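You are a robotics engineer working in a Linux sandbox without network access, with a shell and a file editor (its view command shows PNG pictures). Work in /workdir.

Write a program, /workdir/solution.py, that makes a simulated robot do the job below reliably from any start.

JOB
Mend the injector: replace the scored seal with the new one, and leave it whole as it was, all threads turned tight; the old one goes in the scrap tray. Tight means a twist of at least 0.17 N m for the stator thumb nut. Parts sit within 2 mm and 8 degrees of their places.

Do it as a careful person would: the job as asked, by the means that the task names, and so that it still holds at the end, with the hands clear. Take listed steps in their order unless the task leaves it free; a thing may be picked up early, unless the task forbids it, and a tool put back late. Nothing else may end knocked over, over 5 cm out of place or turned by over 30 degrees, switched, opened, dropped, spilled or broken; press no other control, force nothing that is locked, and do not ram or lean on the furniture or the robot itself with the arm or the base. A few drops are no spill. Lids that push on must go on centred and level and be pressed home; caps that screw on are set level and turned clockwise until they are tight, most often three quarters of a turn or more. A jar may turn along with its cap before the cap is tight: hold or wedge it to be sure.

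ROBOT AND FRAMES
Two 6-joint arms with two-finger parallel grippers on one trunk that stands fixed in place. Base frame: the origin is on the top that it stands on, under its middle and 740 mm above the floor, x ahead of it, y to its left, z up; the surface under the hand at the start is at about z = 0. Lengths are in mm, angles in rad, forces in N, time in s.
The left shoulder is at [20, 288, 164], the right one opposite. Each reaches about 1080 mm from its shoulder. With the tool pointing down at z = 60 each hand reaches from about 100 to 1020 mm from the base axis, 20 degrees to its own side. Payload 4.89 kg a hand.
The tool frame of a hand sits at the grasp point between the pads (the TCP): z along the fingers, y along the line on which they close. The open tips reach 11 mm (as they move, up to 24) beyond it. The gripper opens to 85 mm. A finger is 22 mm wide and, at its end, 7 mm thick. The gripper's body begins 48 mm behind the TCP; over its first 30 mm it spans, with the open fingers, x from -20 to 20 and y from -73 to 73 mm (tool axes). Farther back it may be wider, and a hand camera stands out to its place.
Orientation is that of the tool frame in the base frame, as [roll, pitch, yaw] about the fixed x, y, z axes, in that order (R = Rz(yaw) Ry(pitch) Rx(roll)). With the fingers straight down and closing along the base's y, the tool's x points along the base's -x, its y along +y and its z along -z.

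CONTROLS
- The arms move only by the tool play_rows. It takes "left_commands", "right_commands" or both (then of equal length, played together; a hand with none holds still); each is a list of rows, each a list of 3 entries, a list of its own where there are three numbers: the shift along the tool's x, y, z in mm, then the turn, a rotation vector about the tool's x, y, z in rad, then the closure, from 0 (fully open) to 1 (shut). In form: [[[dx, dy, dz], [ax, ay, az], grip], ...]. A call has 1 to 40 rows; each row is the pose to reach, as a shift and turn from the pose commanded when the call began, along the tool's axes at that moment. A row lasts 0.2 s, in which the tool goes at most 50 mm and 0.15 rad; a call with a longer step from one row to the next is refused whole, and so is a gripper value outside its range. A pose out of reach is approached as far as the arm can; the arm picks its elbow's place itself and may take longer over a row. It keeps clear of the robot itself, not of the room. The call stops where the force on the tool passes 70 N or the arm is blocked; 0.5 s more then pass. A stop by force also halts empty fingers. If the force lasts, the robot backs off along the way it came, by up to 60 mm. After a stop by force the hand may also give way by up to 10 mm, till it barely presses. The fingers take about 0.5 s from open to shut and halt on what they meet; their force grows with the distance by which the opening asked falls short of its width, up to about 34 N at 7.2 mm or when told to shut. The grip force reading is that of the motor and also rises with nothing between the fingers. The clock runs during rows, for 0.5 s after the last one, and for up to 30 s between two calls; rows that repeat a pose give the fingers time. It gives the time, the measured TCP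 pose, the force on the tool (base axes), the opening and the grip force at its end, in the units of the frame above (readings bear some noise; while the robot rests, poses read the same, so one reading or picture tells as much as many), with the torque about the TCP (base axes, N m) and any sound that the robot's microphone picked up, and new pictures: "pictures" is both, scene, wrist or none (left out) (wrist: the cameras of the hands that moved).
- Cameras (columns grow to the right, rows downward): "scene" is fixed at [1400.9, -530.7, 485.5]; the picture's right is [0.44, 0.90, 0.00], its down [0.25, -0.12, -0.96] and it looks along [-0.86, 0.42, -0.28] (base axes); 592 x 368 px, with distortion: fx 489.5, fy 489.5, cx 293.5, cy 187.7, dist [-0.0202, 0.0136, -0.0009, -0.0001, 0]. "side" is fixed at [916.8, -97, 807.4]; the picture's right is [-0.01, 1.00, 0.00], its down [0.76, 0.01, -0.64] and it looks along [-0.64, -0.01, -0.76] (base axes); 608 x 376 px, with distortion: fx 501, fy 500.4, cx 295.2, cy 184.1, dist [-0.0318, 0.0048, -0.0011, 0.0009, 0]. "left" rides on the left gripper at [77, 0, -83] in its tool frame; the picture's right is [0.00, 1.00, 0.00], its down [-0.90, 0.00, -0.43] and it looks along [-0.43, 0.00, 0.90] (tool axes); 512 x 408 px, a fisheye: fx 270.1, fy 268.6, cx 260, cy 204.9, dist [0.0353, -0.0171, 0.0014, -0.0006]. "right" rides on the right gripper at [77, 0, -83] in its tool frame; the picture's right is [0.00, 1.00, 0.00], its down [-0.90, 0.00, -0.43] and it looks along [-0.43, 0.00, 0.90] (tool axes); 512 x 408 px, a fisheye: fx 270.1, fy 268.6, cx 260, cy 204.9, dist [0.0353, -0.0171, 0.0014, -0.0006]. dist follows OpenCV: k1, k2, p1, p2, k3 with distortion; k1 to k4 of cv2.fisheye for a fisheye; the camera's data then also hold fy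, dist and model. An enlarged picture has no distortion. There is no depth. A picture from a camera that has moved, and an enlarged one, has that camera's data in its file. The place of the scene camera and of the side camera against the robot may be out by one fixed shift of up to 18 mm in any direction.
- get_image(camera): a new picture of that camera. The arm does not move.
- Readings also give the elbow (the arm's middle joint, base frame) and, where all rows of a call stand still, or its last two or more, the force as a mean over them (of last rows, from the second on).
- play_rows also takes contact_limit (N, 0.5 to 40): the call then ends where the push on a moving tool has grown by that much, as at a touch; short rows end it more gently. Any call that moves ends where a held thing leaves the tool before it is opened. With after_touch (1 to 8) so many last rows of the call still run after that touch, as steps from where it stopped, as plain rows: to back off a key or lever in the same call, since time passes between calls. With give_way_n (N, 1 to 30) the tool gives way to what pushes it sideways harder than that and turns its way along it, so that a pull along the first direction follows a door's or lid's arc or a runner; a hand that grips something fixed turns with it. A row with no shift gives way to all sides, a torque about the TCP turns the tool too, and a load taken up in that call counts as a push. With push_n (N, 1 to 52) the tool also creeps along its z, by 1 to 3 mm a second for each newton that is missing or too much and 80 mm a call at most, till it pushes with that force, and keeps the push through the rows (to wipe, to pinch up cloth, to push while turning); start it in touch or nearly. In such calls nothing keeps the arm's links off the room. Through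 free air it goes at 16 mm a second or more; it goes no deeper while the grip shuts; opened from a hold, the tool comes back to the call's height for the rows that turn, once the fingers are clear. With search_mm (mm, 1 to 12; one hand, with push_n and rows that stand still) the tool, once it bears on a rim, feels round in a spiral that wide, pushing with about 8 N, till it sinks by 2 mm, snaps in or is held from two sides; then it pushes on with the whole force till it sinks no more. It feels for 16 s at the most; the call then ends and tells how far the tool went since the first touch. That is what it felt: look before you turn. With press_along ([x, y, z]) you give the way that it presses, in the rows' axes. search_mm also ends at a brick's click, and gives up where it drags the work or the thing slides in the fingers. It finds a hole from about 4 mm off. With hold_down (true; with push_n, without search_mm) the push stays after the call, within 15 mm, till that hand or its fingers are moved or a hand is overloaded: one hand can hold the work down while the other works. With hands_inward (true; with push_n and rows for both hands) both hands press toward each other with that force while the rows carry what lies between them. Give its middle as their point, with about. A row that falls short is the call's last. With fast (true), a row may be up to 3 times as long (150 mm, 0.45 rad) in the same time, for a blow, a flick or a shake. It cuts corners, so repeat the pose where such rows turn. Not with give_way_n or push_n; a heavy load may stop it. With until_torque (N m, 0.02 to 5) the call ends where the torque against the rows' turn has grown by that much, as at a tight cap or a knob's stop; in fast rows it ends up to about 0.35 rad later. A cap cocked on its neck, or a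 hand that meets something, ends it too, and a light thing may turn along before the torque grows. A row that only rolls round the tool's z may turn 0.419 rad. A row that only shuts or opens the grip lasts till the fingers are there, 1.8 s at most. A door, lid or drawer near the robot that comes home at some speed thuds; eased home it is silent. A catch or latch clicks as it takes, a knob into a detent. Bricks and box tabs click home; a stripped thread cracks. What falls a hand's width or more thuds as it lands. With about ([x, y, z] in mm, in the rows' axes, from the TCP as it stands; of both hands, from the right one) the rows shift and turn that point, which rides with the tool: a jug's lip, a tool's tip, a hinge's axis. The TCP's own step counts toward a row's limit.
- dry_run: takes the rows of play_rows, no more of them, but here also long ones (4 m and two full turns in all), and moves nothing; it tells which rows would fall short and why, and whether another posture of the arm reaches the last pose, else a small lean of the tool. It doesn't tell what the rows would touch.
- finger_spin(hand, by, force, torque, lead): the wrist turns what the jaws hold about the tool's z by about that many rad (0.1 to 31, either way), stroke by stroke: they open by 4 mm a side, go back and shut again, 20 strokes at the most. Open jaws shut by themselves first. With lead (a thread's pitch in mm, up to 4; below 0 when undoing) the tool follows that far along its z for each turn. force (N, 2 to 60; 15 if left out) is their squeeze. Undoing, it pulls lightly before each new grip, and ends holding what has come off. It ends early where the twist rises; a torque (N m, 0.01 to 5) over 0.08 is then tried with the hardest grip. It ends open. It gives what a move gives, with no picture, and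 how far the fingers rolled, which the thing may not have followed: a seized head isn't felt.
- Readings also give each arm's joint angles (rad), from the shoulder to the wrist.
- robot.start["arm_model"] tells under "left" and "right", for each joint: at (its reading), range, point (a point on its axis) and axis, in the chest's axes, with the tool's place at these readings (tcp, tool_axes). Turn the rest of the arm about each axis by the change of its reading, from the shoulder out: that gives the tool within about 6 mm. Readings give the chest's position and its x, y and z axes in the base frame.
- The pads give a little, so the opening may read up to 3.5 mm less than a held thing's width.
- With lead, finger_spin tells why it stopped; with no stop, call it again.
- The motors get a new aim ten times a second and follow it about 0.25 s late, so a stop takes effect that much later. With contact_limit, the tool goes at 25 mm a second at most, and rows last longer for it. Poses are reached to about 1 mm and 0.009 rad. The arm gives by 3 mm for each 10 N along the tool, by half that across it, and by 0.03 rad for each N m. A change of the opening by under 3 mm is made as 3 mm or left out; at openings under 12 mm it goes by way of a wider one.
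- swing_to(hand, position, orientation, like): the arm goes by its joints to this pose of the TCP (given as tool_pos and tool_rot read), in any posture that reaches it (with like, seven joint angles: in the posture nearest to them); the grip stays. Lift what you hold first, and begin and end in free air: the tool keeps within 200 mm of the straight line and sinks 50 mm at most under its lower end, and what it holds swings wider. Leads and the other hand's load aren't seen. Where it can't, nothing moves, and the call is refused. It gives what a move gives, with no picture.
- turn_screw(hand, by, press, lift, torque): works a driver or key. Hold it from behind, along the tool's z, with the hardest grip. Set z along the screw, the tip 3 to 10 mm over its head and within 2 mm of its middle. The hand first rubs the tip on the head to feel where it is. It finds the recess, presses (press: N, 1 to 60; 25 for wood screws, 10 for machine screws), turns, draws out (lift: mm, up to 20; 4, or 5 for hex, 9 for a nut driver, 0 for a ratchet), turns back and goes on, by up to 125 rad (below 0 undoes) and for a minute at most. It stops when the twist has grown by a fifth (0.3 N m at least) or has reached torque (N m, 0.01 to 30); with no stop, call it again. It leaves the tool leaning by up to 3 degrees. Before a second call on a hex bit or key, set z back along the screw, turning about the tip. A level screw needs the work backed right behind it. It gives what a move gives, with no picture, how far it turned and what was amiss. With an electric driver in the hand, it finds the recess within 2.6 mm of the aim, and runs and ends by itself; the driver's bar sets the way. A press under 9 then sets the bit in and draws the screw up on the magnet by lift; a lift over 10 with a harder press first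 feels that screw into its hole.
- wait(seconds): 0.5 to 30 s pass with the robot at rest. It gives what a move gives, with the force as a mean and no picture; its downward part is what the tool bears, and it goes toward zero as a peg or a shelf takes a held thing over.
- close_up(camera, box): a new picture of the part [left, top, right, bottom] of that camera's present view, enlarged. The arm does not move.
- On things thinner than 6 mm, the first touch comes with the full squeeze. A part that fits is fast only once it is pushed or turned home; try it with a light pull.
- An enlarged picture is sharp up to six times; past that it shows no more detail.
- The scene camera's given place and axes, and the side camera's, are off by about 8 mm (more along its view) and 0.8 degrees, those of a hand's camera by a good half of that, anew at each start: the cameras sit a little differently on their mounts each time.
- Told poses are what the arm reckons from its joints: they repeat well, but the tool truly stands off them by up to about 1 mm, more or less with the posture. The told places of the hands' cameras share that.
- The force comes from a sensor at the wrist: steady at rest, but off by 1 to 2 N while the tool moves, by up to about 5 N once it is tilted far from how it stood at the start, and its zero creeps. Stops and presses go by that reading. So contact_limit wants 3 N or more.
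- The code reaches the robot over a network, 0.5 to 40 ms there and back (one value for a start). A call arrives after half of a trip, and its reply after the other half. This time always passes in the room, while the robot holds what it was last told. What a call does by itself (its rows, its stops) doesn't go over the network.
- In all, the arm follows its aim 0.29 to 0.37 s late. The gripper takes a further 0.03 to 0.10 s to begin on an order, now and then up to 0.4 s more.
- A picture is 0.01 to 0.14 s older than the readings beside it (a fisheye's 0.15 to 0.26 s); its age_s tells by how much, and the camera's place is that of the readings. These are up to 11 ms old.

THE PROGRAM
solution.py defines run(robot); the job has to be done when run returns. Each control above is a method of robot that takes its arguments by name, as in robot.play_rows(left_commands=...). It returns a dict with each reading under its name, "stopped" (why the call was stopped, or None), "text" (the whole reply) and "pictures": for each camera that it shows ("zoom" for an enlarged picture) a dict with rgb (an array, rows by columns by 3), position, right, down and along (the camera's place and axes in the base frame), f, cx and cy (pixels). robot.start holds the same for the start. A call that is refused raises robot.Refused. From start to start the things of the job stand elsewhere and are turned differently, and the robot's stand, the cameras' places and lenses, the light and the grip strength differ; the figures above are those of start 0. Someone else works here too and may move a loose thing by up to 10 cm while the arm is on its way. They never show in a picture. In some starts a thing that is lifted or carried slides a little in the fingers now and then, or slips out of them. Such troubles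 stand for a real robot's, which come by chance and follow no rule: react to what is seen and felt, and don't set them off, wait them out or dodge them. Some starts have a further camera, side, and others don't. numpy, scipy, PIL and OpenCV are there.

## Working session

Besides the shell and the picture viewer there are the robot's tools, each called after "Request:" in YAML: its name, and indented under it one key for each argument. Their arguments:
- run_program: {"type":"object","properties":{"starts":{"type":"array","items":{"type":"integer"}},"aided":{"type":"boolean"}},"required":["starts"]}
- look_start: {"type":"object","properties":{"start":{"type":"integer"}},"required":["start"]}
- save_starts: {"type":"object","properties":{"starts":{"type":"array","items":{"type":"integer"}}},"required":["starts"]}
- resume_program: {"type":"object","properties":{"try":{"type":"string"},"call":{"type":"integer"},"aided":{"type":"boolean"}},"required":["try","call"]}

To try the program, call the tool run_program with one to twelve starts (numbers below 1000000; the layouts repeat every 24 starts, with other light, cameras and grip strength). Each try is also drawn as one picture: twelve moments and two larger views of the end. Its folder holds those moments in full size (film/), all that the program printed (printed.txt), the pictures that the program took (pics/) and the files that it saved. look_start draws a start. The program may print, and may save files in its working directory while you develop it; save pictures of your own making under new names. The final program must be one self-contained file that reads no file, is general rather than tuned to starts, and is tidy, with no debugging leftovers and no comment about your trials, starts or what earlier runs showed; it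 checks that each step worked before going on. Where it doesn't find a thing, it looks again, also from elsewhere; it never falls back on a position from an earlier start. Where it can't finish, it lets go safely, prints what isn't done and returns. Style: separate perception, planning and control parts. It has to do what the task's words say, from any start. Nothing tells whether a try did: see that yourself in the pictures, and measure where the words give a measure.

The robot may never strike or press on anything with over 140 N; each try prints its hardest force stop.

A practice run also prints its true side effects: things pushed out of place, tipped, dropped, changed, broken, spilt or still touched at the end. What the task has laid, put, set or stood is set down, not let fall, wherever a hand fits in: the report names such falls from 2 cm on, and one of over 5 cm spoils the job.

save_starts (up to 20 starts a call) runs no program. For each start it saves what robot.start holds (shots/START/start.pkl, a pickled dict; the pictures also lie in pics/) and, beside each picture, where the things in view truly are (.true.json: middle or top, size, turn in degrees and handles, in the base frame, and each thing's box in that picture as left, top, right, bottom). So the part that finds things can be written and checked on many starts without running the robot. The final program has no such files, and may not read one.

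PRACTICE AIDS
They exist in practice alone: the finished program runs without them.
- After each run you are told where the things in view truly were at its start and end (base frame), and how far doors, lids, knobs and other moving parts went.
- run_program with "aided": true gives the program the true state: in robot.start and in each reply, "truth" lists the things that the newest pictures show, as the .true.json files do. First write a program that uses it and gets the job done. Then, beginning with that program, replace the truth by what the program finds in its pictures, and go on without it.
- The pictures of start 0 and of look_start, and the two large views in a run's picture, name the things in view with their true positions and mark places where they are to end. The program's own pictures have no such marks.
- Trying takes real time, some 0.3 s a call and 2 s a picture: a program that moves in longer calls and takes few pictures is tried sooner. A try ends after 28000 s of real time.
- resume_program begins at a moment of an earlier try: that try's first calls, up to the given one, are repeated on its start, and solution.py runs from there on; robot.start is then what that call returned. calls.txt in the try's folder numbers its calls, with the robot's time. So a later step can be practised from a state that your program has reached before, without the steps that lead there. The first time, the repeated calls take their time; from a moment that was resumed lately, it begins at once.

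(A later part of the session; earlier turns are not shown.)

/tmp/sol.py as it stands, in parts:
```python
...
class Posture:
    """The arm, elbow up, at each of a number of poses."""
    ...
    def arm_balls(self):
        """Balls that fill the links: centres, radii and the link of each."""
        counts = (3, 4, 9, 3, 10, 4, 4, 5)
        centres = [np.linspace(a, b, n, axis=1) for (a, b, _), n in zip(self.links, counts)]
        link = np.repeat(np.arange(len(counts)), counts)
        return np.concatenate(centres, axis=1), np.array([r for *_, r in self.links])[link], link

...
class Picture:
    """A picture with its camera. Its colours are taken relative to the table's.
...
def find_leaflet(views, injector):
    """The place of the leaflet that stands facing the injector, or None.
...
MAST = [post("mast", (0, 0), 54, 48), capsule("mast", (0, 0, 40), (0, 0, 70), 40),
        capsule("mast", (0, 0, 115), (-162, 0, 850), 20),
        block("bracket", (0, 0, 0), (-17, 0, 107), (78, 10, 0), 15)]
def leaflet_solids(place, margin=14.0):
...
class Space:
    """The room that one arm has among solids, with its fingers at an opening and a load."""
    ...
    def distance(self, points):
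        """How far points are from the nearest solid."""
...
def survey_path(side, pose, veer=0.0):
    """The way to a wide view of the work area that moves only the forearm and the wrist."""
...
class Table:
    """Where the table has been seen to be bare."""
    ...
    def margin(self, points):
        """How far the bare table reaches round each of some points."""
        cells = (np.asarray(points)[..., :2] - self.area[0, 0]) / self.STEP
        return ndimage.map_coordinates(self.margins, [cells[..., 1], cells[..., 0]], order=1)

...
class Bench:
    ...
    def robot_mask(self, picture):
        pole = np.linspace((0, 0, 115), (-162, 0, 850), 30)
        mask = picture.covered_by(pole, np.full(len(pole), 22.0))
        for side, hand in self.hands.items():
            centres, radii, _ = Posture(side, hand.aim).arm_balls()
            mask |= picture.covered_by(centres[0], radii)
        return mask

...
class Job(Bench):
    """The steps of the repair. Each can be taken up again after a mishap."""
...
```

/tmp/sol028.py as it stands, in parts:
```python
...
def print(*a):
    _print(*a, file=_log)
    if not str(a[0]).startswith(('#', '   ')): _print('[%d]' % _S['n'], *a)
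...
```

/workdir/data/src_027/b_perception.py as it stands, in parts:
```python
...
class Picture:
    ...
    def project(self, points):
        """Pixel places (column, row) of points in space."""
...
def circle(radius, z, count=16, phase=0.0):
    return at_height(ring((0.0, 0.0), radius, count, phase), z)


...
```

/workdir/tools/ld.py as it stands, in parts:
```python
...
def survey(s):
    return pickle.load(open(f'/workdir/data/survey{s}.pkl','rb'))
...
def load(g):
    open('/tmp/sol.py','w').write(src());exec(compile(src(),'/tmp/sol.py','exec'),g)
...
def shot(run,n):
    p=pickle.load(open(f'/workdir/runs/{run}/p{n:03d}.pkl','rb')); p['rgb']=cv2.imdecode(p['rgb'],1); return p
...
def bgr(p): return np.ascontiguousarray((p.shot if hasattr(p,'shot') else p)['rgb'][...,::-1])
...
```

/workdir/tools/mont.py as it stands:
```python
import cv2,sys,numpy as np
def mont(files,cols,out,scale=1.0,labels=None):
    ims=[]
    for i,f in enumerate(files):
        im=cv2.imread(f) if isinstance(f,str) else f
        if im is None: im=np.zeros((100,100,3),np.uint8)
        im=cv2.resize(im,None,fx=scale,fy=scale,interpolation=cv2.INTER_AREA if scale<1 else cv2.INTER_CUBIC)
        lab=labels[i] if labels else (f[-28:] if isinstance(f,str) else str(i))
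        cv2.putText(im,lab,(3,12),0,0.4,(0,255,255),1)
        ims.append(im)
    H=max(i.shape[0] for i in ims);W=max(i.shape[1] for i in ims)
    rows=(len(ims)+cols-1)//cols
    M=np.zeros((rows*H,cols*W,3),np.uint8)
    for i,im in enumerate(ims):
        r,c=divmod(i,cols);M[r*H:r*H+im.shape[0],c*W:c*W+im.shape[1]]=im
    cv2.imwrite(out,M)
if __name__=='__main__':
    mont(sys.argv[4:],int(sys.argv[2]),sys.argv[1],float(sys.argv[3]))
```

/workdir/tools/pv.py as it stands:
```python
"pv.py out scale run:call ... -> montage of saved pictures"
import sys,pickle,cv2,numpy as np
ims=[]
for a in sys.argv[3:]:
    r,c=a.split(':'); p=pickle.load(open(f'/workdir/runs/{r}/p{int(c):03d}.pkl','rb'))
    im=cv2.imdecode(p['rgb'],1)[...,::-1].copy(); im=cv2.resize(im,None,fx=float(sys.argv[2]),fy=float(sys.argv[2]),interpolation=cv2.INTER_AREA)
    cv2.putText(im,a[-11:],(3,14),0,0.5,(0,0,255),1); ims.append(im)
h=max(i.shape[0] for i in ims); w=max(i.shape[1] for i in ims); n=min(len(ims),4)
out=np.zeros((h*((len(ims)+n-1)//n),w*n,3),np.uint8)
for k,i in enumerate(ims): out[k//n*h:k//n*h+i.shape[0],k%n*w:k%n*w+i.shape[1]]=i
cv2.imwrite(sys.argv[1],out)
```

```bash
cd /workdir && tools/lg 032_start43 1 30 200 | head -50; cat > /tmp/a.py <<'E'
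import sys;sys.path.insert(0,'/workdir/tools')
from ld import *
load(globals())
pics,truth,last,start=survey(43)
for t in (truth if isinstance(truth,list) else [truth]): print(t)
E
python3 /tmp/a.py | cut -c1-300
```

```text
#1 6 l move<survey [366.9, 446.8, 445.0] 73 F [0.8, -1.1, -0.9] Tz -0.05 w 85.2 0.0
#2 13 r move<survey [439.6, 89.1, 461.4] -68 F [0.3, -0.1, 0.4] Tz 0.02 w 85.2 0.0
#3 18 r move<survey [409.2, 53.9, 445.2] 18 F [-0.6, -0.3, 0.4] Tz -0.01 w 85.2 0.1
#4 get_image wide_view<survey
#5 get_image wide_view<survey
#6 28 l move<make_room<survey [58.5, 179.8, 675.0] -19 F [0.4, -0.4, -0.3] Tz 0.0 w 85.2 0.0
#7 30 r jaws<calibrate_camera [409.2, 54.0, 445.2] 18 F [-0.7, -0.4, 0.2] Tz 0.0 w 42.0 0.1
#9 33 r move<travel<look_at<calibrate_camera [128.6, 169.1, 260.1] 25 F [0.3, -0.4, -0.2] Tz 0.0 w 42.0 0.1
#10 close_up close_view<look_at<calibrate_camera
   measure INJECTOR_MARKS guess [169.43 187.98   4.13] 0.0 -> [165.79 184.51   4.13   0.19] [-4. -1.] fit 0.81
#12 35 r move<travel<look_at<calibrate_camera [165.7, 183.9, 180.0] 25 F [0.1, -0.2, 0.4] Tz 0.01 w 42.0 0.0
#13 36 r move<look_at<calibrate_camera [165.8, 184.3, 165.0] 25 F [0.2, -0.7, 0.6] Tz 0.0 w 42.0 0.1
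#14 close_up close_view<look_at<calibrate_camera
   measure INJECTOR_MARKS guess [165.79 184.51   4.13] 0.0 -> [165.2  185.22   4.13   1.24] [-1. -2.] fit 0.73
#16 41 r move<travel<look_at<calibrate_camera [146.2, 230.3, 209.9] -67 F [0.4, -0.4, 0.2] Tz -0.01 w 42.0 0.2
#17 close_up close_view<look_at<calibrate_camera
   measure INJECTOR_MARKS guess [165.79 184.51   4.13] 0.0 -> [164.56 182.37   4.13   0.86] [-0.  4.] fit 0.90
#19 45 r move<travel<look_at<calibrate_camera [202.6, 198.7, 179.8] -159 F [0.0, -0.4, 0.6] Tz 0.0 w 42.0 0.0
#20 46 r move<look_at<calibrate_camera [202.5, 198.8, 165.0] -158 F [0.3, -0.3, 0.9] Tz 0.01 w 42.0 0.1
#21 close_up close_view<look_at<calibrate_camera
   measure INJECTOR_MARKS guess [165.79 184.51   4.13] 0.0 -> [162.5  183.31   4.13   1.15] [5. 1.] fit 0.84
#23 50 r move<travel<look_at<calibrate_camera [156.8, 207.8, 200.1] 110 F [0.5, 0.0, -0.2] Tz -0.01 w 42.0 0.1
#24 close_up close_view<look_at<calibrate_camera
   measure INJECTOR_MARKS guess [165.79 184.51   4.13] 0.0 -> [162.84 184.27   4.13   0.36] [-4. -2.] fit 0.84
   calibrate [ 0.87  0.6   1.99 -1.87 -0.42 -7.61] [163.9  183.84   4.13] 0.07215534857291278
#26 52 r move<travel<look_at<sight_injector<remove_nut [179.0, 141.2, 180.1] 110 F [-0.2, 0.0, 0.2] Tz 0.0 w 42.0 0.0
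#27 close_up close_view<look_at<sight_injector<remove_nut
   measure PORT_MARKS guess [163.9  183.84   4.13] 100.0 -> [164.21 183.8    4.13 100.  ] [0. 0.] fit 1.00
#29 54 r move<travel<close_on<remove_nut [189.6, 167.1, 179.8] 110 F [-0.4, -0.7, 0.3] Tz -0.01 w 34.1 0.1
#30 55 r move<settle<close_on<remove_nut [189.5, 167.0, 142.3] 110 F [0.2, -0.3, 0.8] Tz 0.01 w 34.1 0.1
{'new seal': {'name': 'new seal', 'centre': [8.0, 194.0, 4.0], 'size': [32.0, 32.0, 9.0], 'yaw': 31.0, 'tilt': 0, 'foot_top_z': [0.0, 9.0]}, 'valve stator': {'name': 'valve stator', 'centre': [164.0, 184.0, 81.0], 'size': [78.0, 78.0, 38.0], 'yaw': -123.0, 'tilt': 0, 'foot_top_z': [62.0, 100.0]}, 's
```

View /workdir/runs/032_start43/film.png

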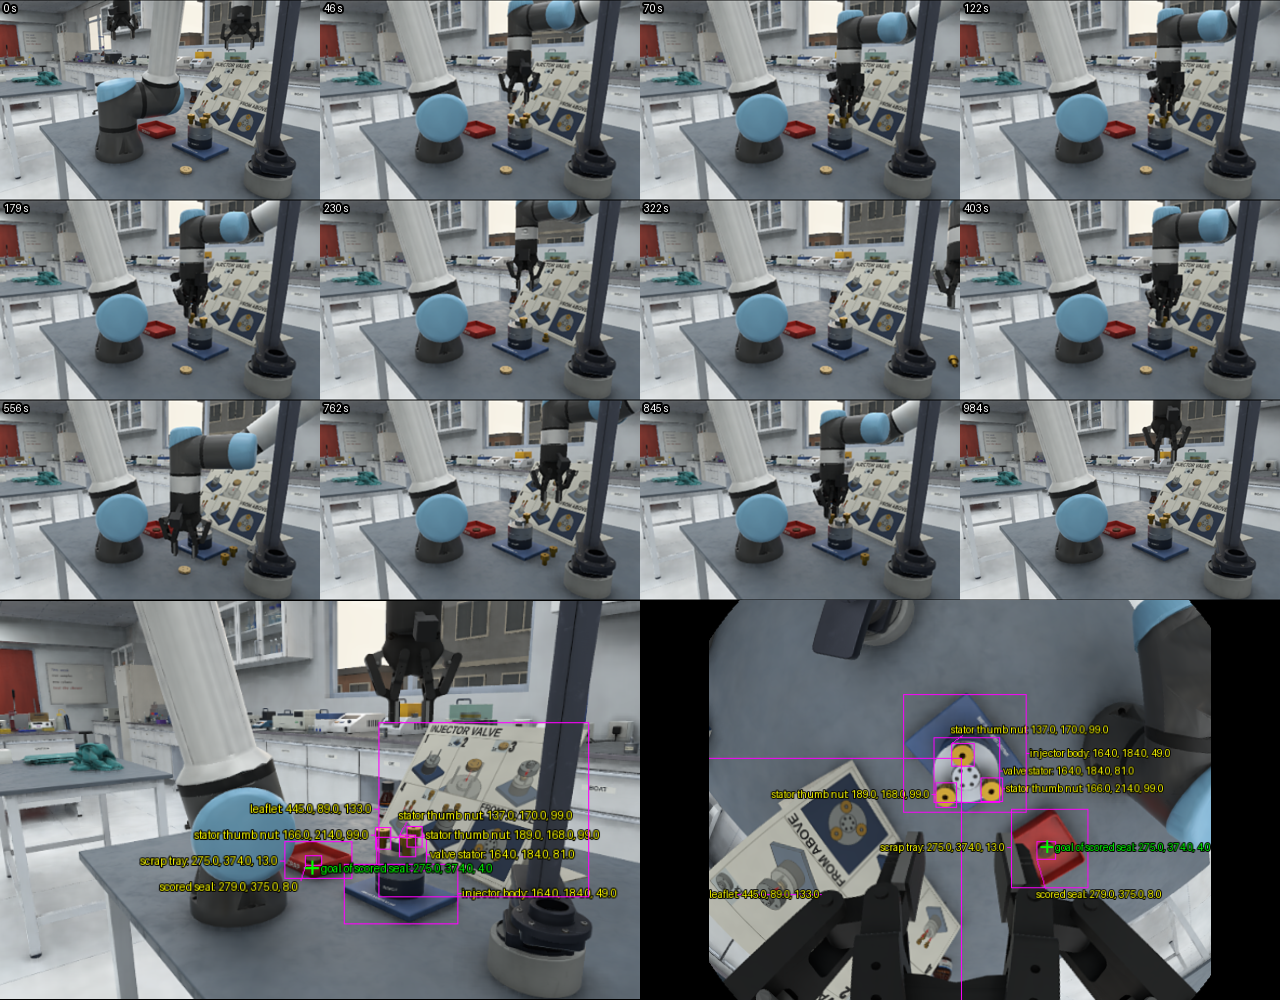

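```bash
cd /workdir && sed -n 150,160p runs/032_start43/calls.txt | cut -c1-400; cat > /tmp/a.py <<'E'
import sys;sys.path.insert(0,'/workdir/tools')
from ld import *
load(globals())
pics,truth,last,start=survey(43)
for k,t in truth.items(): print(k,t)
run='032_start43'
class R: pass
r=R(); r.start=start
job=Job(r)
job.hands['left'].aim=np.r_[366.9, 446.8, 445.0,np.radians(73),0.3]
p=[Picture(shot(run,4)),Picture(shot(run,5))]
for side,h in job.hands.items():
    h.aim=survey_path(side,h.pose)[-1]
views=[(q,job.robot_mask(q)) for q in p]
inj=np.array([163.9,183.84,4.13])
lf=find_leaflet(views,inj); print('leaflet',lf,np.degrees(lf[2]))
for lean in (-0.9,-1.07,-1.2,-1.32):
  pose=np.array([142.1,67.1,66.8,np.radians(97),lean])
  P=Posture('right',pose)
  print('lean',lean,'stance',P.stance,'roll',P.roll)
  c,rad,link=P.arm_balls()
  for nm,sol in (('mast',MAST),('leaflet',leaflet_solids(lf,0.))):
    d=Space('right',sol).distance(c[0])-rad
    print('  ',nm,[round(d[link==k].min()) for k in range(8)])
  print('   table',[round((c[0,:,2]-rad)[link==k].min()) for k in range(8)])
  for a,b,r_ in P.links[3:]: print('      ',a[0],b[0])
E
python3 /tmp/a.py | cut -c1-300
```

```text
150 335.6 s dry_run
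151 335.6 s dry_run
152 335.8 s dry_run
153 340.0 s play_rows
154 344.1 s play_rows
155 346.1 s play_rows
156 347.9 s play_rows
157 349.1 s play_rows
158 355.6 s play_rows
159 356.5 s dry_run
160 356.5 s dry_run
new seal {'name': 'new seal', 'centre': [8.0, 194.0, 4.0], 'size': [32.0, 32.0, 9.0], 'yaw': 31.0, 'tilt': 0, 'foot_top_z': [0.0, 9.0]}
valve stator {'name': 'valve stator', 'centre': [164.0, 184.0, 81.0], 'size': [78.0, 78.0, 38.0], 'yaw': -123.0, 'tilt': 0, 'foot_top_z': [62.0, 100.0]}
stator thumb nut {'name': 'stator thumb nut', 'centre': [137.0, 170.0, 99.0], 'size': [24.0, 24.0, 30.0], 'yaw': -123.0, 'tilt': 0, 'foot_top_z': [84.0, 114.0]}
scrap {'name': 'scrap', 'top': [275.0, 374.0, 4.0], 'size': [124.0, 94.0], 'yaw': -123.0}
leaflet {'name': 'leaflet', 'centre': [445.0, 89.0, 133.0], 'size': [420.0, 193.0, 265.0], 'yaw': -137.0, 'tilt': 0, 'foot_top_z': [0.0, 265.0]}
amber bottle {'name': 'amber bottle', 'centre': [709.0, 308.0, 50.0], 'size': [50.0, 50.0, 100.0], 'yaw': -132.0, 'tilt': 0, 'foot_top_z': [0.0, 100.0]}
injector body {'name': 'injector body', 'centre': [164.0, 184.0, 49.0], 'size': [144.0, 116.0, 98.0], 'yaw': -123.0, 'tilt': 0, 'foot_top_z': [0.0, 98.0]}
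leaflet [448.    88.     3.87] 221.74406793095997
lean -0.9 stance [[ 0.8   1.12 -1.51 -2.24 -0.9 ]] roll [-2.48]
   mast [304, 225, 189, 180, 241, 124, 120, 36]
   leaflet [354, 365, 300, 313, 181, 175, 102, 76]
   table [-32, 104, 114, 492, 115, 113, 107, 82]
       [  84.29 -185.09  546.7 ] [ 170.03 -269.05  546.7 ]
       [ 184.32 -283.05  546.7 ] [ 200.94 -266.08  155.42]
       [ 215.23 -280.07  155.42] [ 110.2  -177.22  155.42]
       [ 104.7  -182.84  149.24] [ 170.7  -115.44  223.41]
       [ 167.11 -136.6   229.66] [150.5   -1.32 121.5 ]
lean -1.07 stance [[ 0.73  0.9  -1.75 -2.18 -1.07]] roll [-2.54]
   mast [304, 218, 182, 198, 253, 131, 125, 36]
   leaflet [354, 358, 225, 224, 161, 181, 106, 70]
   table [-32, 104, 114, 442, 71, 69, 62, 69]
       [ 159.07 -134.12  496.7 ] [ 239.09 -223.55  496.7 ]
       [ 252.42 -238.45  496.7 ] [ 201.08 -284.39  110.8 ]
       [ 214.41 -299.3   110.8 ] [ 116.4  -189.74  110.8 ]
       [ 111.24 -194.36  103.58] [ 173.13 -138.99  190.21]
       [ 170.11 -161.01  192.59] [151.51  -9.52 109.05]
lean -1.2 stance [[ 0.69  0.72 -1.9  -2.14 -1.2 ]] roll [-2.62]
   mast [304, 213, 181, 223, 259, 136, 129, 37]
   leaflet [354, 352, 156, 149, 127, 181, 113, 66]
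   table [-32, 104, 114, 390, 34, 32, 23, 59]
       [ 213.47 -103.96  444.71] [ 289.58 -196.73  444.71]
       [ 302.26 -212.2   444.71] [ 204.71 -292.23   73.58]
       [ 217.39 -307.69   73.58] [ 124.16 -194.04   73.58]
       [ 119.61 -197.77   65.49] [ 174.13 -153.05  162.58]
       [ 171.86 -175.27  161.74] [152.1  -14.31  98.69]
lean -1.32 stance [[ 0.66  0.58 -1.99 -2.11 -1.32]] roll [-2.74]
   mast [304, 210, 181, 244, 263, 140, 135, 39]
   leaflet [354, 347, 99, 88, 97, 171, 121, 62]
   table [-32, 104, 114, 341, -2, -4, -13, 49]
       [252.2  -86.36 396.33] [ 325.44 -181.42  396.33]
       [ 337.64 -197.26  396.33] [ 212.58 -293.62   37.53]
       [ 224.78 -309.46   37.53] [ 135.07 -193.01   37.53]
       [ 131.51 -195.75   28.59] [ 174.23 -162.84  135.79]
       [ 173.03 -184.81  131.82] [152.49 -17.51  88.64]
```

```bash
cd /workdir && ls shots/19 shots/19/pics; python3 - <<'E'
import json,glob
for f in sorted(glob.glob('/workdir/shots/19/pics/*.true.json')):
    d=json.load(open(f)); print(f)
    for t in (d if isinstance(d,list) else d.get('things',d)): print('  ',str(t)[:170])
E
python3 tools/pv.py /tmp/v.png 1.2 032_start43:4 032_start43:5 032_start43:107 032_start43:126
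```

```text
shots/19:
pics
start.pkl

shots/19/pics:
000_left.json
000_left.png
000_left.true.json
000_right.json
000_right.png
000_right.true.json
000_scene.json
000_scene.png
000_scene.true.json
000_side.json
000_side.png
000_side.true.json
/workdir/shots/19/pics/000_left.true.json
   {'name': 'new seal', 'centre': [8.0, 194.0, 4.0], 'size': [32.0, 32.0, 9.0], 'yaw': 31.0, 'tilt': 0, 'foot_top_z': [0.0, 9.0]}
   {'name': 'valve stator', 'centre': [164.0, 184.0, 81.0], 'size': [78.0, 78.0, 38.0], 'yaw': -123.0, 'tilt': 0, 'foot_top_z': [62.0, 100.0], 'box': [-1, -53, 86, 33]}
   {'name': 'stator thumb nut', 'centre': [189.0, 168.0, 99.0], 'size': [24.0, 24.0, 30.0], 'yaw': -123.0, 'tilt': 0, 'foot_top_z': [84.0, 114.0], 'box': [0, -22, 44, 23]}
   {'name': 'stator thumb nut', 'centre': [165.0, 214.0, 99.0], 'size': [24.0, 24.0, 30.0], 'yaw': -123.0, 'tilt': 0, 'foot_top_z': [84.0, 114.0], 'box': [21, -45, 69, -2]}
   {'name': 'stator thumb nut', 'centre': [137.0, 170.0, 99.0], 'size': [24.0, 24.0, 30.0], 'yaw': -123.0, 'tilt': 0, 'foot_top_z': [84.0, 114.0], 'box': [2, -54, 51, -9]}
   {'name': 'scrap', 'top': [275.0, 374.0, 4.0], 'size': [124.0, 94.0], 'yaw': -123.0}
   {'name': 'leaflet', 'centre': [445.0, 89.0, 133.0], 'size': [420.0, 193.0, 265.0], 'yaw': -137.0, 'tilt': 0, 'foot_top_z': [0.0, 265.0], 'box': [-38, 4, 169, 387]}
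   {'name': 'scrap tray', 'centre': [275.0, 374.0, 13.0], 'size': [130.0, 100.0, 26.0], 'yaw': -123.0, 'tilt': 0, 'foot_top_z': [0.0, 26.0], 'box': [114, -23, 238, 92]}
   {'name': 'amber bottle', 'centre': [709.0, 308.0, 50.0], 'size': [50.0, 50.0, 100.0], 'yaw': -132.0, 'tilt': 0, 'foot_top_z': [0.0, 100.0], 'box': [151, 273, 186, 328]}
/workdir/shots/19/pics/000_right.true.json
   {'name': 'new seal', 'centre': [8.0, 194.0, 4.0], 'size': [32.0, 32.0, 9.0], 'yaw': 31.0, 'tilt': 0, 'foot_top_z': [0.0, 9.0]}
   {'name': 'valve stator', 'centre': [164.0, 184.0, 81.0], 'size': [78.0, 78.0, 38.0], 'yaw': -123.0, 'tilt': 0, 'foot_top_z': [62.0, 100.0], 'box': [297, -96, 376, -34]}
   {'name': 'stator thumb nut', 'centre': [189.0, 168.0, 99.0], 'size': [24.0, 24.0, 30.0], 'yaw': -123.0, 'tilt': 0, 'foot_top_z': [84.0, 114.0], 'box': [314, -78, 344, -51
   {'name': 'stator thumb nut', 'centre': [165.0, 214.0, 99.0], 'size': [24.0, 24.0, 30.0], 'yaw': -123.0, 'tilt': 0, 'foot_top_z': [84.0, 114.0], 'box': [345, -87, 383, -57
   {'name': 'stator thumb nut', 'centre': [137.0, 170.0, 99.0], 'size': [24.0, 24.0, 30.0], 'yaw': -123.0, 'tilt': 0, 'foot_top_z': [84.0, 114.0], 'box': [314, -102, 346, -8
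   {'name': 'scrap', 'top': [275.0, 374.0, 4.0], 'size': [124.0, 94.0], 'yaw': -123.0}
   {'name': 'leaflet', 'centre': [445.0, 89.0, 133.0], 'size': [420.0, 193.0, 265.0], 'yaw': -137.0, 'tilt': 0, 'foot_top_z': [0.0, 265.0], 'box': [-6, -10, 373, 352]}
   {'name': 'scrap tray', 'centre': [275.0, 374.0, 13.0], 'size': [130.0, 100.0, 26.0], 'yaw': -123.0, 'tilt': 0, 'foot_top_z': [0.0, 26.0], 'box': [378, -24, 486, 90]}
   {'name': 'amber bottle', 'centre': [709.0, 308.0, 50.0], 'size': [50.0, 50.0, 100.0], 'yaw': -132.0, 'tilt': 0, 'foot_top_z': [0.0, 100.0], 'box': [376, 251, 390, 274]}
/workdir/shots/19/pics/000_scene.true.json
   {'name': 'new seal', 'centre': [8.0, 194.0, 4.0], 'size': [32.0, 32.0, 9.0], 'yaw': 31.0, 'tilt': 0, 'foot_top_z': [0.0, 9.0], 'box': [334, 312, 356, 329]}
   {'name': 'valve stator', 'centre': [164.0, 184.0, 81.0], 'size': [78.0, 78.0, 38.0], 'yaw': -123.0, 'tilt': 0, 'foot_top_z': [62.0, 100.0], 'box': [341, 221, 387, 254]}
   {'name': 'stator thumb nut', 'centre': [189.0, 168.0, 99.0], 'size': [24.0, 24.0, 30.0], 'yaw': -123.0, 'tilt': 0, 'foot_top_z': [84.0, 114.0], 'box': [368, 211, 382, 222
   {'name': 'stator thumb nut', 'centre': [165.0, 214.0, 99.0], 'size': [24.0, 24.0, 30.0], 'yaw': -123.0, 'tilt': 0, 'foot_top_z': [84.0, 114.0], 'box': [341, 213, 355, 233
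   {'name': 'stator thumb nut', 'centre': [137.0, 170.0, 99.0], 'size': [24.0, 24.0, 30.0], 'yaw': -123.0, 'tilt': 0, 'foot_top_z': [84.0, 114.0], 'box': [364, 221, 379, 241
   {'name': 'scrap', 'top': [275.0, 374.0, 4.0], 'size': [124.0, 94.0], 'yaw': -123.0}
   {'name': 'leaflet', 'centre': [445.0, 89.0, 133.0], 'size': [420.0, 193.0, 265.0], 'yaw': -137.0, 'tilt': 0, 'foot_top_z': [0.0, 265.0], 'box': [336, 106, 522, 271]}
   {'name': 'scrap tray', 'centre': [275.0, 374.0, 13.0], 'size': [130.0, 100.0, 26.0], 'yaw': -123.0, 'tilt': 0, 'foot_top_z': [0.0, 26.0], 'box': [250, 225, 314, 257]}
   {'name': 'amber bottle', 'centre': [709.0, 308.0, 50.0], 'size': [50.0, 50.0, 100.0], 'yaw': -132.0, 'tilt': 0, 'foot_top_z': [0.0, 100.0], 'box': [338, 158, 347, 182]}
/workdir/shots/19/pics/000_side.true.json
   {'name': 'new seal', 'centre': [8.0, 194.0, 4.0], 'size': [32.0, 32.0, 9.0], 'yaw': 31.0, 'tilt': 0, 'foot_top_z': [0.0, 9.0], 'box': [289, 187, 294, 195]}
   {'name': 'valve stator', 'centre': [164.0, 184.0, 81.0], 'size': [78.0, 78.0, 38.0], 'yaw': -123.0, 'tilt': 0, 'foot_top_z': [62.0, 100.0], 'box': [259, 187, 289, 212]}
   {'name': 'stator thumb nut', 'centre': [189.0, 168.0, 99.0], 'size': [24.0, 24.0, 30.0], 'yaw': -123.0, 'tilt': 0, 'foot_top_z': [84.0, 114.0], 'box': [261, 188, 271, 202
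   {'name': 'stator thumb nut', 'centre': [165.0, 214.0, 99.0], 'size': [24.0, 24.0, 30.0], 'yaw': -123.0, 'tilt': 0, 'foot_top_z': [84.0, 114.0], 'box': [281, 185, 290, 198
   {'name': 'stator thumb nut', 'centre': [137.0, 170.0, 99.0], 'size': [24.0, 24.0, 30.0], 'yaw': -123.0, 'tilt': 0, 'foot_top_z': [84.0, 114.0], 'box': [266, 177, 276, 188
   {'name': 'scrap', 'top': [275.0, 374.0, 4.0], 'size': [124.0, 94.0], 'yaw': -123.0}
   {'name': 'leaflet', 'centre': [445.0, 89.0, 133.0], 'size': [420.0, 193.0, 265.0], 'yaw': -137.0, 'tilt': 0, 'foot_top_z': [0.0, 265.0], 'box': [132, 154, 299, 381]}
   {'name': 'scrap tray', 'centre': [275.0, 374.0, 13.0], 'size': [130.0, 100.0, 26.0], 'yaw': -123.0, 'tilt': 0, 'foot_top_z': [0.0, 26.0], 'box': [312, 229, 379, 277]}
   {'name': 'amber bottle', 'centre': [709.0, 308.0, 50.0], 'size': [50.0, 50.0, 100.0], 'yaw': -132.0, 'tilt': 0, 'foot_top_z': [0.0, 100.0], 'box': [278, 367, 299, 381]}
```

View /tmp/v.png

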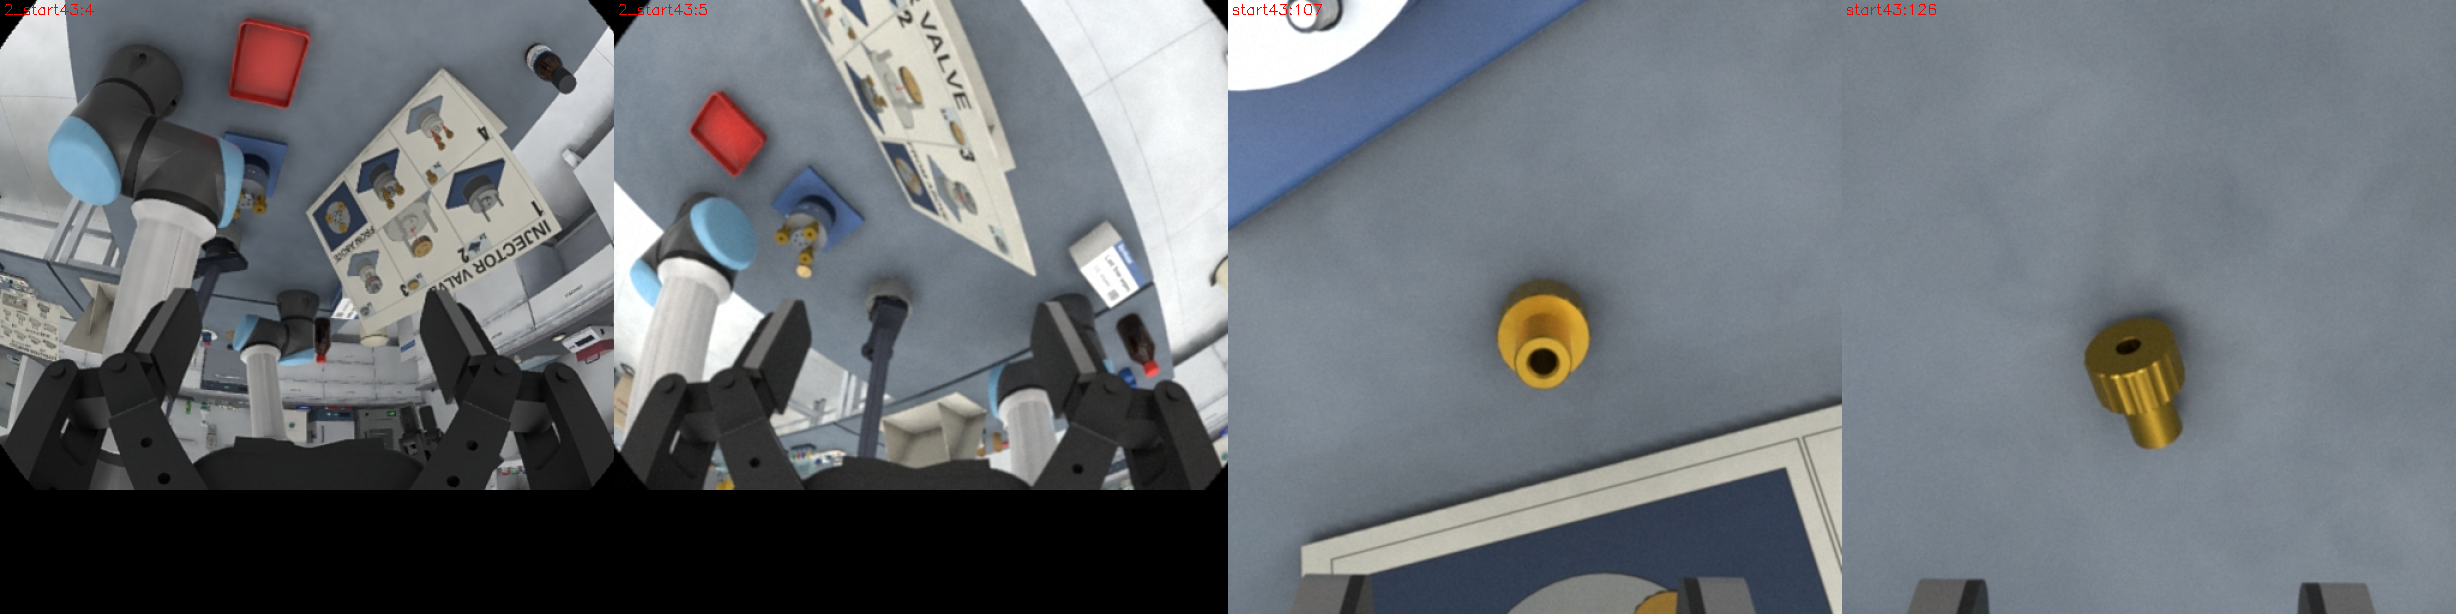

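```bash
cd /workdir && cat > probe4.py <<'E'
import numpy as np, pickle
from scipy.spatial.transform import Rotation
def run(robot):
    r=robot.start
    print(r['text'])
    g=1-14/85
    for z in (150,120,105,90,80,72,66,60,50,40):
        R=Rotation.from_euler('xyz',r['right_tool_rot']).as_matrix()
        d=R.T@np.array([0,0,z-r['right_tool_pos'][2]])
        rows=[[[float(v) for v in d*k/6],[0,0,0],g] for k in (1,2,3,4,5,6,6)]
        r=robot.play_rows(right_commands=rows)
        print(z,r['right_tool_pos'],r['right_tool_rot'],r['right_joint angles'],r['right_elbow'],r['right_ft_force'],[l for l in r['text'].split('\n') if not l.startswith(('left_','right_','chest','clock'))])
        if z in (105,72,60):
            robot.get_image(camera='scene');robot.get_image(camera='side');robot.get_image(camera='left')
E
cp probe4.py solution.py
```

```text
(no output)
```

Request:
resume_program:
  try: "032_start43"
  call: 155

```text
start 43: the program ran to its end; ended at 366 s after 19 calls; force stops 0; side effects: iv nut is still touched; picture: runs/033_start43/film.png
truly, at the start (base frame, mm): new seal middle [8.0, 194.0, 4.0], turned 31.0 degrees; valve stator middle [164.0, 184.0, 81.0], turned -123.0 degrees; stator thumb nut middle [189.0, 168.0, 99.0], turned -123.0 degrees; stator thumb nut middle [165.0, 214.0, 99.0], turned -123.0 degrees; stator thumb nut middle [137.0, 170.0, 99.0], turned -123.0 degrees; scrap top [275.0, 374.0, 4.0], turned -123.0 degrees; leaflet middle [445.0, 89.0, 133.0], turned -137.0 degrees; amber bottle middle [709.0, 308.0, 50.0], turned -132.0 degrees; injector body middle [164.0, 184.0, 49.0], turned -123.0 degrees
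truly, at the end (base frame, mm): new seal middle [8.0, 194.0, 4.0], turned 31.0 degrees; valve stator middle [164.0, 184.0, 81.0], turned -123.0 degrees; stator thumb nut middle [300.0, 241.0, 15.0], turned 59.0 degrees; stator thumb nut middle [140.0, 80.0, 24.0], turned -98.0 degrees; stator thumb nut middle [137.0, 170.0, 99.0], turned -123.0 degrees; scrap top [275.0, 374.0, 4.0], turned -123.0 degrees; injector body middle [164.0, 184.0, 49.0], turned -123.0 degrees; leaflet middle [445.0, 89.0, 133.0], turned -137.0 degrees; scrap tray middle [275.0, 374.0, 13.0], turned -123.0 degrees
z of: [0.524, -5.585]
chest position: [0.0, 0.1, 164.0]
chest axes: [[1.0, 0.0, 0.0], [0.0, 1.0, 0.0], [0.0, 0.0, 1.0]]
150 [141.8, 66.8, 149.5] [3.14, -1.075, 1.696] [0.728, 0.26, 0.0, 2.662, 3.73, 0.761, 2.536] [136.9, -341.9, 574.9] [0.3, -1.1, 2.7] ["right joints allow a turn about the tool's z of: [0.524, -5.585]"]
120 [141.9, 67.0, 119.9] [3.14, -1.075, 1.696] [0.728, 0.41, 0.0, 2.667, 3.885, 0.761, 2.536] [181.9, -302.0, 554.0] [0.0, -1.1, 2.5] ["right joints allow a turn about the tool's z of: [0.524, -5.585]"]
105 [141.8, 66.8, 105.4] [3.14, -1.075, 1.696] [0.728, 0.483, 0.0, 2.665, 3.957, 0.761, 2.536] [203.0, -283.2, 540.1] [0.7, -0.9, 2.7] ["right joints allow a turn about the tool's z of: [0.524, -5.585]"]
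90 [141.8, 66.7, 90.3] [3.14, -1.075, 1.696] [0.728, 0.56, 0.0, 2.66, 4.03, 0.761, 2.536] [223.9, -264.0, 523.9] [-0.3, -1.3, 2.8] ["right joints allow a turn about the tool's z of: [0.524, -5.585]"]
80 [141.7, 66.9, 79.3] [3.14, -1.075, 1.696] [0.728, 0.616, 0.0, 2.655, 4.081, 0.761, 2.536] [238.8, -250.9, 511.1] [-0.1, -1.2, 3.0] ["right joints allow a turn about the tool's z of: [0.524, -5.585]"]
72 [141.6, 66.9, 72.6] [3.14, -1.075, 1.696] [0.728, 0.649, 0.0, 2.651, 4.11, 0.763, 2.538] [247.0, -244.0, 503.1] [0.0, -1.4, 2.7] ["right joints allow a turn about the tool's z of: [0.524, -5.585]", 'the right forearm leant on something, up to 6 N']
66 [141.5, 67.0, 71.3] [3.14, -1.075, 1.696] [0.728, 0.656, 0.0, 2.649, 4.115, 0.763, 2.538] [249.2, -242.0, 500.9] [-0.1, -1.3, 2.8] ["right joints allow a turn about the tool's z of: [0.524, -5.585]", 'the right forearm leant on something, up to 22 N', 'stops so far: 1', 'stopped in row 3 (right hand): the arm was blocked (forearm on something outside); the commanded pose is now the measured one']
60 [141.9, 67.3, 60.2] [3.138, -1.075, 1.698] [0.73, 0.71, 0.0, 2.642, 4.161, 0.763, 2.538] [262.0, -229.8, 485.8] [-0.2, -0.9, 2.8] ["right joints allow a turn about the tool's z of: [0.524, -5.585]", 'the right forearm leant on something, up to 7 N', 'stops so far: 1']
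50 [141.4, 67.2, 50.1] [3.14, -1.075, 1.696] [0.73, 0.757, 0.0, 2.634, 4.201, 0.763, 2.538] [272.9, -219.9, 473.0] [-0.4, -1.5, 2.8] ["right joints allow a turn about the tool's z of: [0.524, -5.585]", 'stops so far: 1']
40 [141.4, 67.2, 40.1] [3.14, -1.075, 1.696] [0.73, 0.803, 0.0, 2.623, 4.238, 0.763, 2.538] [283.1, -211.0, 458.8] [0.0, -1.3, 2.7] ["right joints allow a turn about the tool's z of: [0.524, -5.585]", 'stops so far: 1']
```

```bash
cd /workdir && ls runs/033_start43/pics runs/033_start43/film; python3 tools/mont.py /tmp/v.png 3 1.3 $(ls runs/033_start43/pics/*.png | tail -6)
```

```text
runs/033_start43/film:
00_0s.png
01_29s.png
02_52s.png
03_70s.png
04_94s.png
05_128s.png
06_154s.png
07_206s.png
08_243s.png
09_288s.png
10_352s.png
11_366s.png

runs/033_start43/pics:
193_scene.json
193_scene.png
194_side.json
194_side.png
195_left.json
195_left.png
199_scene.json
199_scene.png
200_side.json
200_side.png
201_left.json
201_left.png
204_scene.json
204_scene.png
205_side.json
205_side.png
206_left.json
206_left.png
```

View /tmp/v.png

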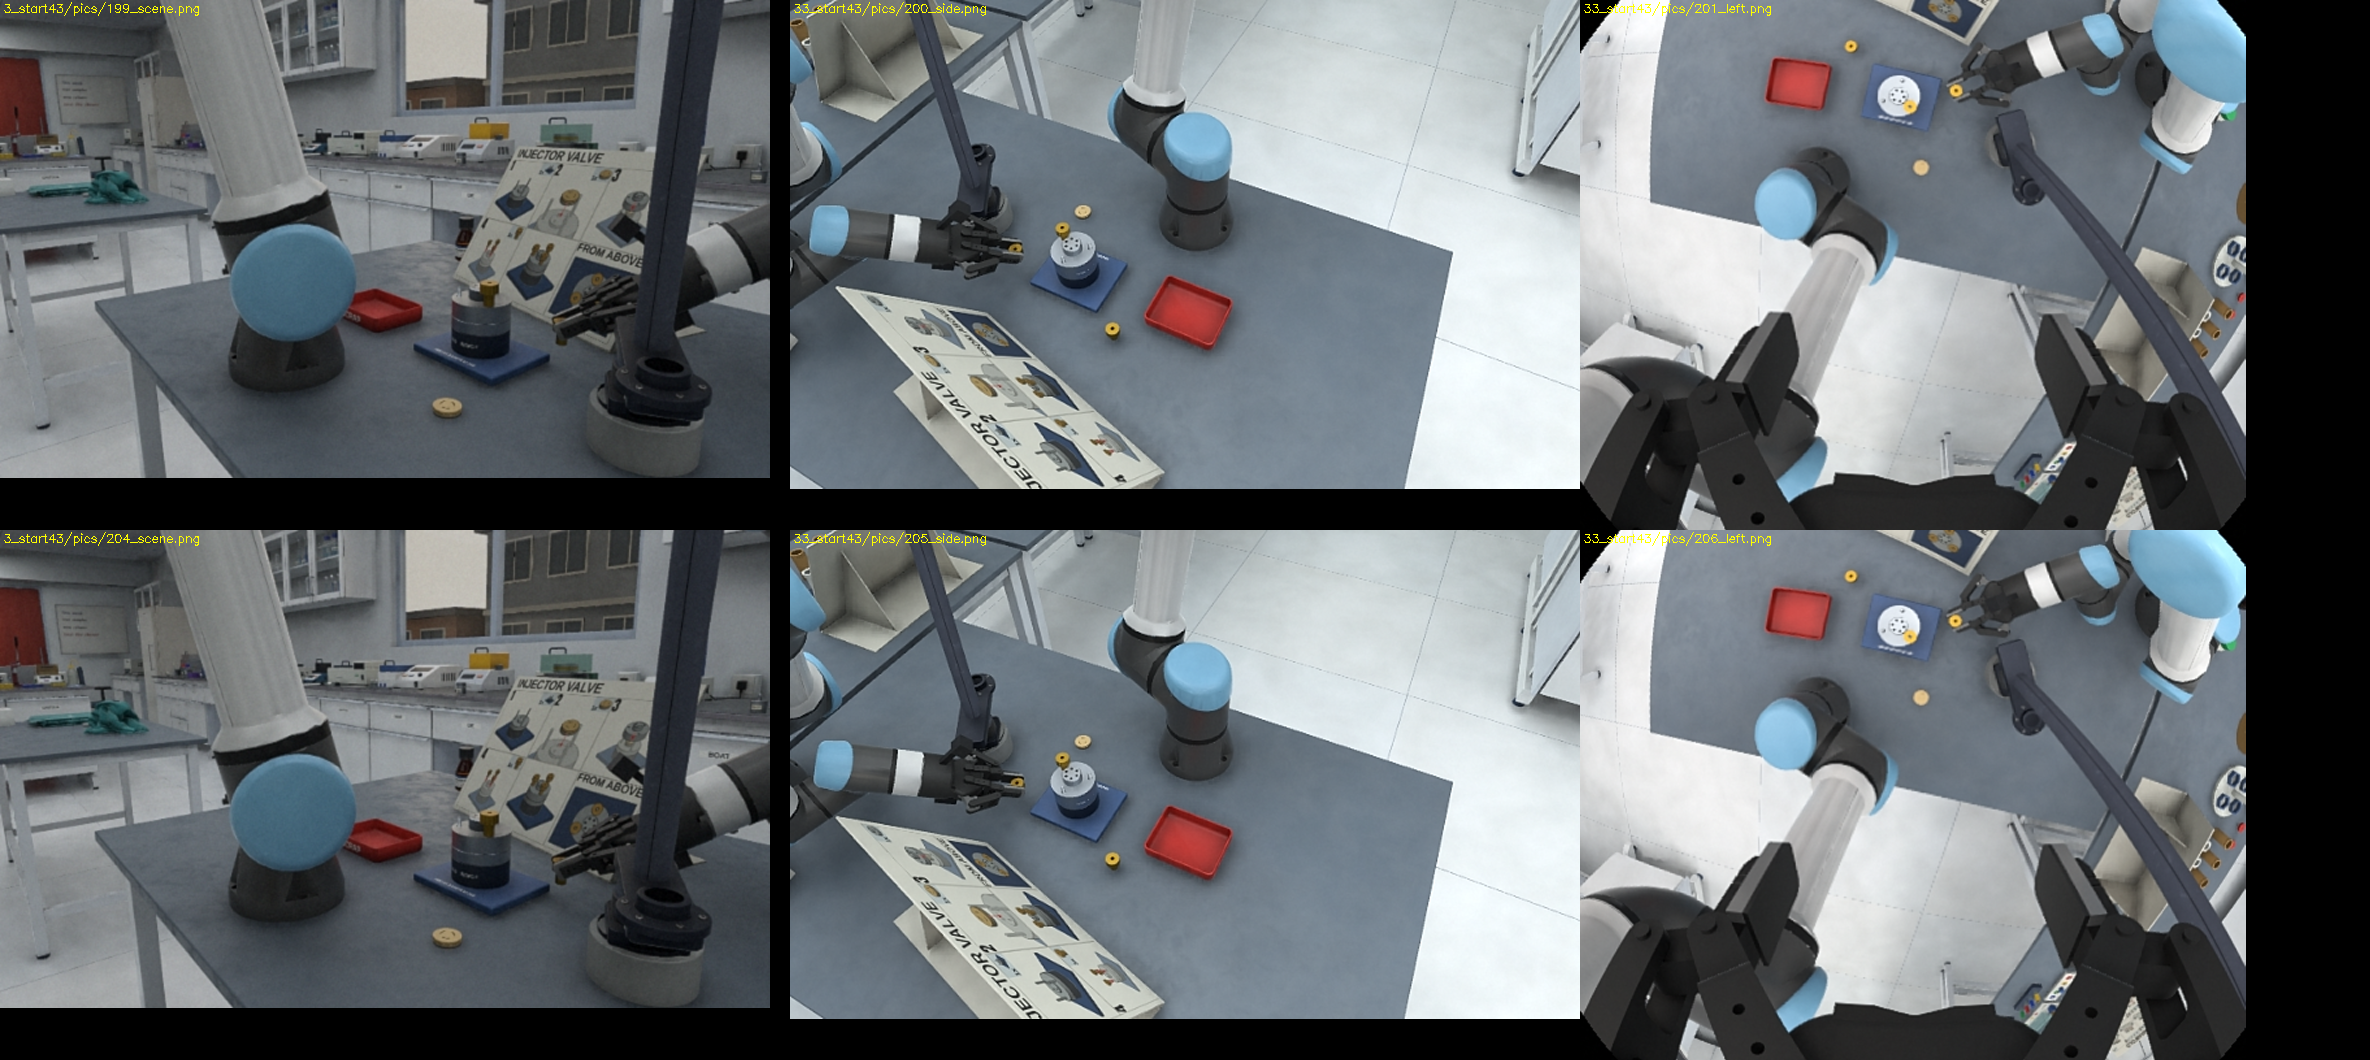

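```bash
cd /workdir && sed -n 1,242p src/b_perception.py | grep -n "def \|^[A-Z_]* *=" ; grep -n "def bare_table" -A22 src/b_perception.py; cat > /tmp/a.py <<'E'
import sys;sys.path.insert(0,'/workdir/tools')
from ld import *
load(globals())
run='032_start43'
p=[Picture(shot(run,4)),Picture(shot(run,5))]
T=Table(p)
pose=np.array([141.6,67,72,np.radians(97),-1.075])
c,rad,link=Posture('right',pose).arm_balls()
img=cv2.resize(bgr(shot(run,5)),None,fx=3,fy=3,interpolation=cv2.INTER_CUBIC)
for x,r,l in zip(c[0],rad,link):
    if l>1 and x[2]-r<130:
        print(l,x,r,'bottom',x[2]-r,'margin',T.margin(x[None]))
        pts=p[1].project(x+circle(r,0.0)-[0,0,r])
        cv2.polylines(img,[(pts*3+1).astype(np.int32)],True,(0,0,255),1)
m=np.clip(T.margins*2,0,255).astype(np.uint8)
m=cv2.resize(m,None,fx=10,fy=10,interpolation=cv2.INTER_NEAREST)
cv2.imwrite('/tmp/v.png',img[300:1100,700:]); print(T.area[0,0],T.area[-1,-1])
E
python3 /tmp/a.py
```

```text
6:NEIGHBOURS = np.array([d for d in itertools.product((-1.0, 0.0, 1.0), repeat=3) if any(d)])
7:DIRECTIONS = NEIGHBOURS / np.linalg.norm(NEIGHBOURS, axis=1, keepdims=True)
17:    def __init__(self, shot, mount=np.zeros(6), table=None):
43:    def set_mount(self, mount):
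48:    def _table_colour(self, colour):
60:    def project(self, points):
72:    def read(self, plane, points):
81:    def covered_by(self, centres, radii):
93:def disc(radius, z, centre=(0.0, 0.0)):
97:def circle(radius, z, count=16, phase=0.0):
101:def border(half, grow, z, count=6):
109:STUDS = ring((0.0, 0.0), STUD_CIRCLE, 3, TURN / 4)
110:PORTS = ring((0.0, 0.0), PORT_CIRCLE, 6)
111:GROOVE_ANGLES = (THIRD * np.arange(3)[:, None] - TURN / 4 + np.linspace(-0.45, 0.45, 9)).ravel()
113:JIG_LOOK = [("blue", border(JIG_HALF, -8, JIG_TOP), 0.8), ("grey", disc(30, BODY_TOP), 0.1),
115:INJECTOR_LOOK = [("brass", np.vstack([disc(8, NUT_TOP - 5, stud) for stud in STUDS]), 1.0),
117:TRAY_LOOK = [("red", border(TRAY_HALF, -5, TRAY_TOP), 0.6), ("red", disc(30, TRAY_TOP), 0.4),
120:STATOR_LOOK = [("relief", circle(BODY_RADIUS - 3, FLANGE_HEIGHT, 24), 0.28),
126:def small_thing_look(plane, radius, z):
132:def score(picture, template, places):
143:def places_around(place, reach, step, turns=(0.0,)):
148:def best_place(picture, template, places):
153:def find_all(picture, template, period=0.0):
179:def climb(merit, point, moves):
191:def find_leaflet(views, injector):
207:    def overlap(place):
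232:def seal_in_tray(picture, tray):
238:def bare_table(pictures, points):
238:def bare_table(pictures, points):
239-    """Which points of the table's plane are seen to be bare table."""
240-    return np.max([p.read("table", at_height(points, 0.0)) for p in pictures], axis=0) > 0.5
241-
242-
2 [ -31.93 -317.08  164.  ] 50 bottom 114.0 margin [67.31]
4 [ 206.07 -280.14  157.55] 40 bottom 117.55152148362771 margin [52.48]
4 [ 200.82 -284.83  114.57] 40 bottom 74.56828004175048 margin [52.81]
5 [ 214.14 -299.75  114.57] 42 bottom 72.56828004175048 margin [33.01]
5 [ 181.5  -263.2   114.57] 42 bottom 72.56828004175048 margin [81.64]
5 [ 148.86 -226.66  114.57] 42 bottom 72.56828004175048 margin [89.15]
5 [ 116.22 -190.11  114.57] 42 bottom 72.56828004175048 margin [113.79]
6 [ 111.09 -194.7   107.31] 42 bottom 65.31238775947425 margin [119.11]
6 [ 131.62 -176.36  136.34] 42 bottom 94.3359568885792 margin [98.38]
6 [ 152.14 -158.03  165.36] 42 bottom 123.35952601768417 margin [77.86]
7 [160.36 -85.78 155.25] 40 bottom 115.25314256731303 margin [69.64]
7 [155.7  -47.8  134.56] 40 bottom 94.55878998629524 margin [81.09]
7 [151.03  -9.83 113.86] 40 bottom 73.86443740527741 margin [98.97]
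[-320. -560.] [800. 560.]
```

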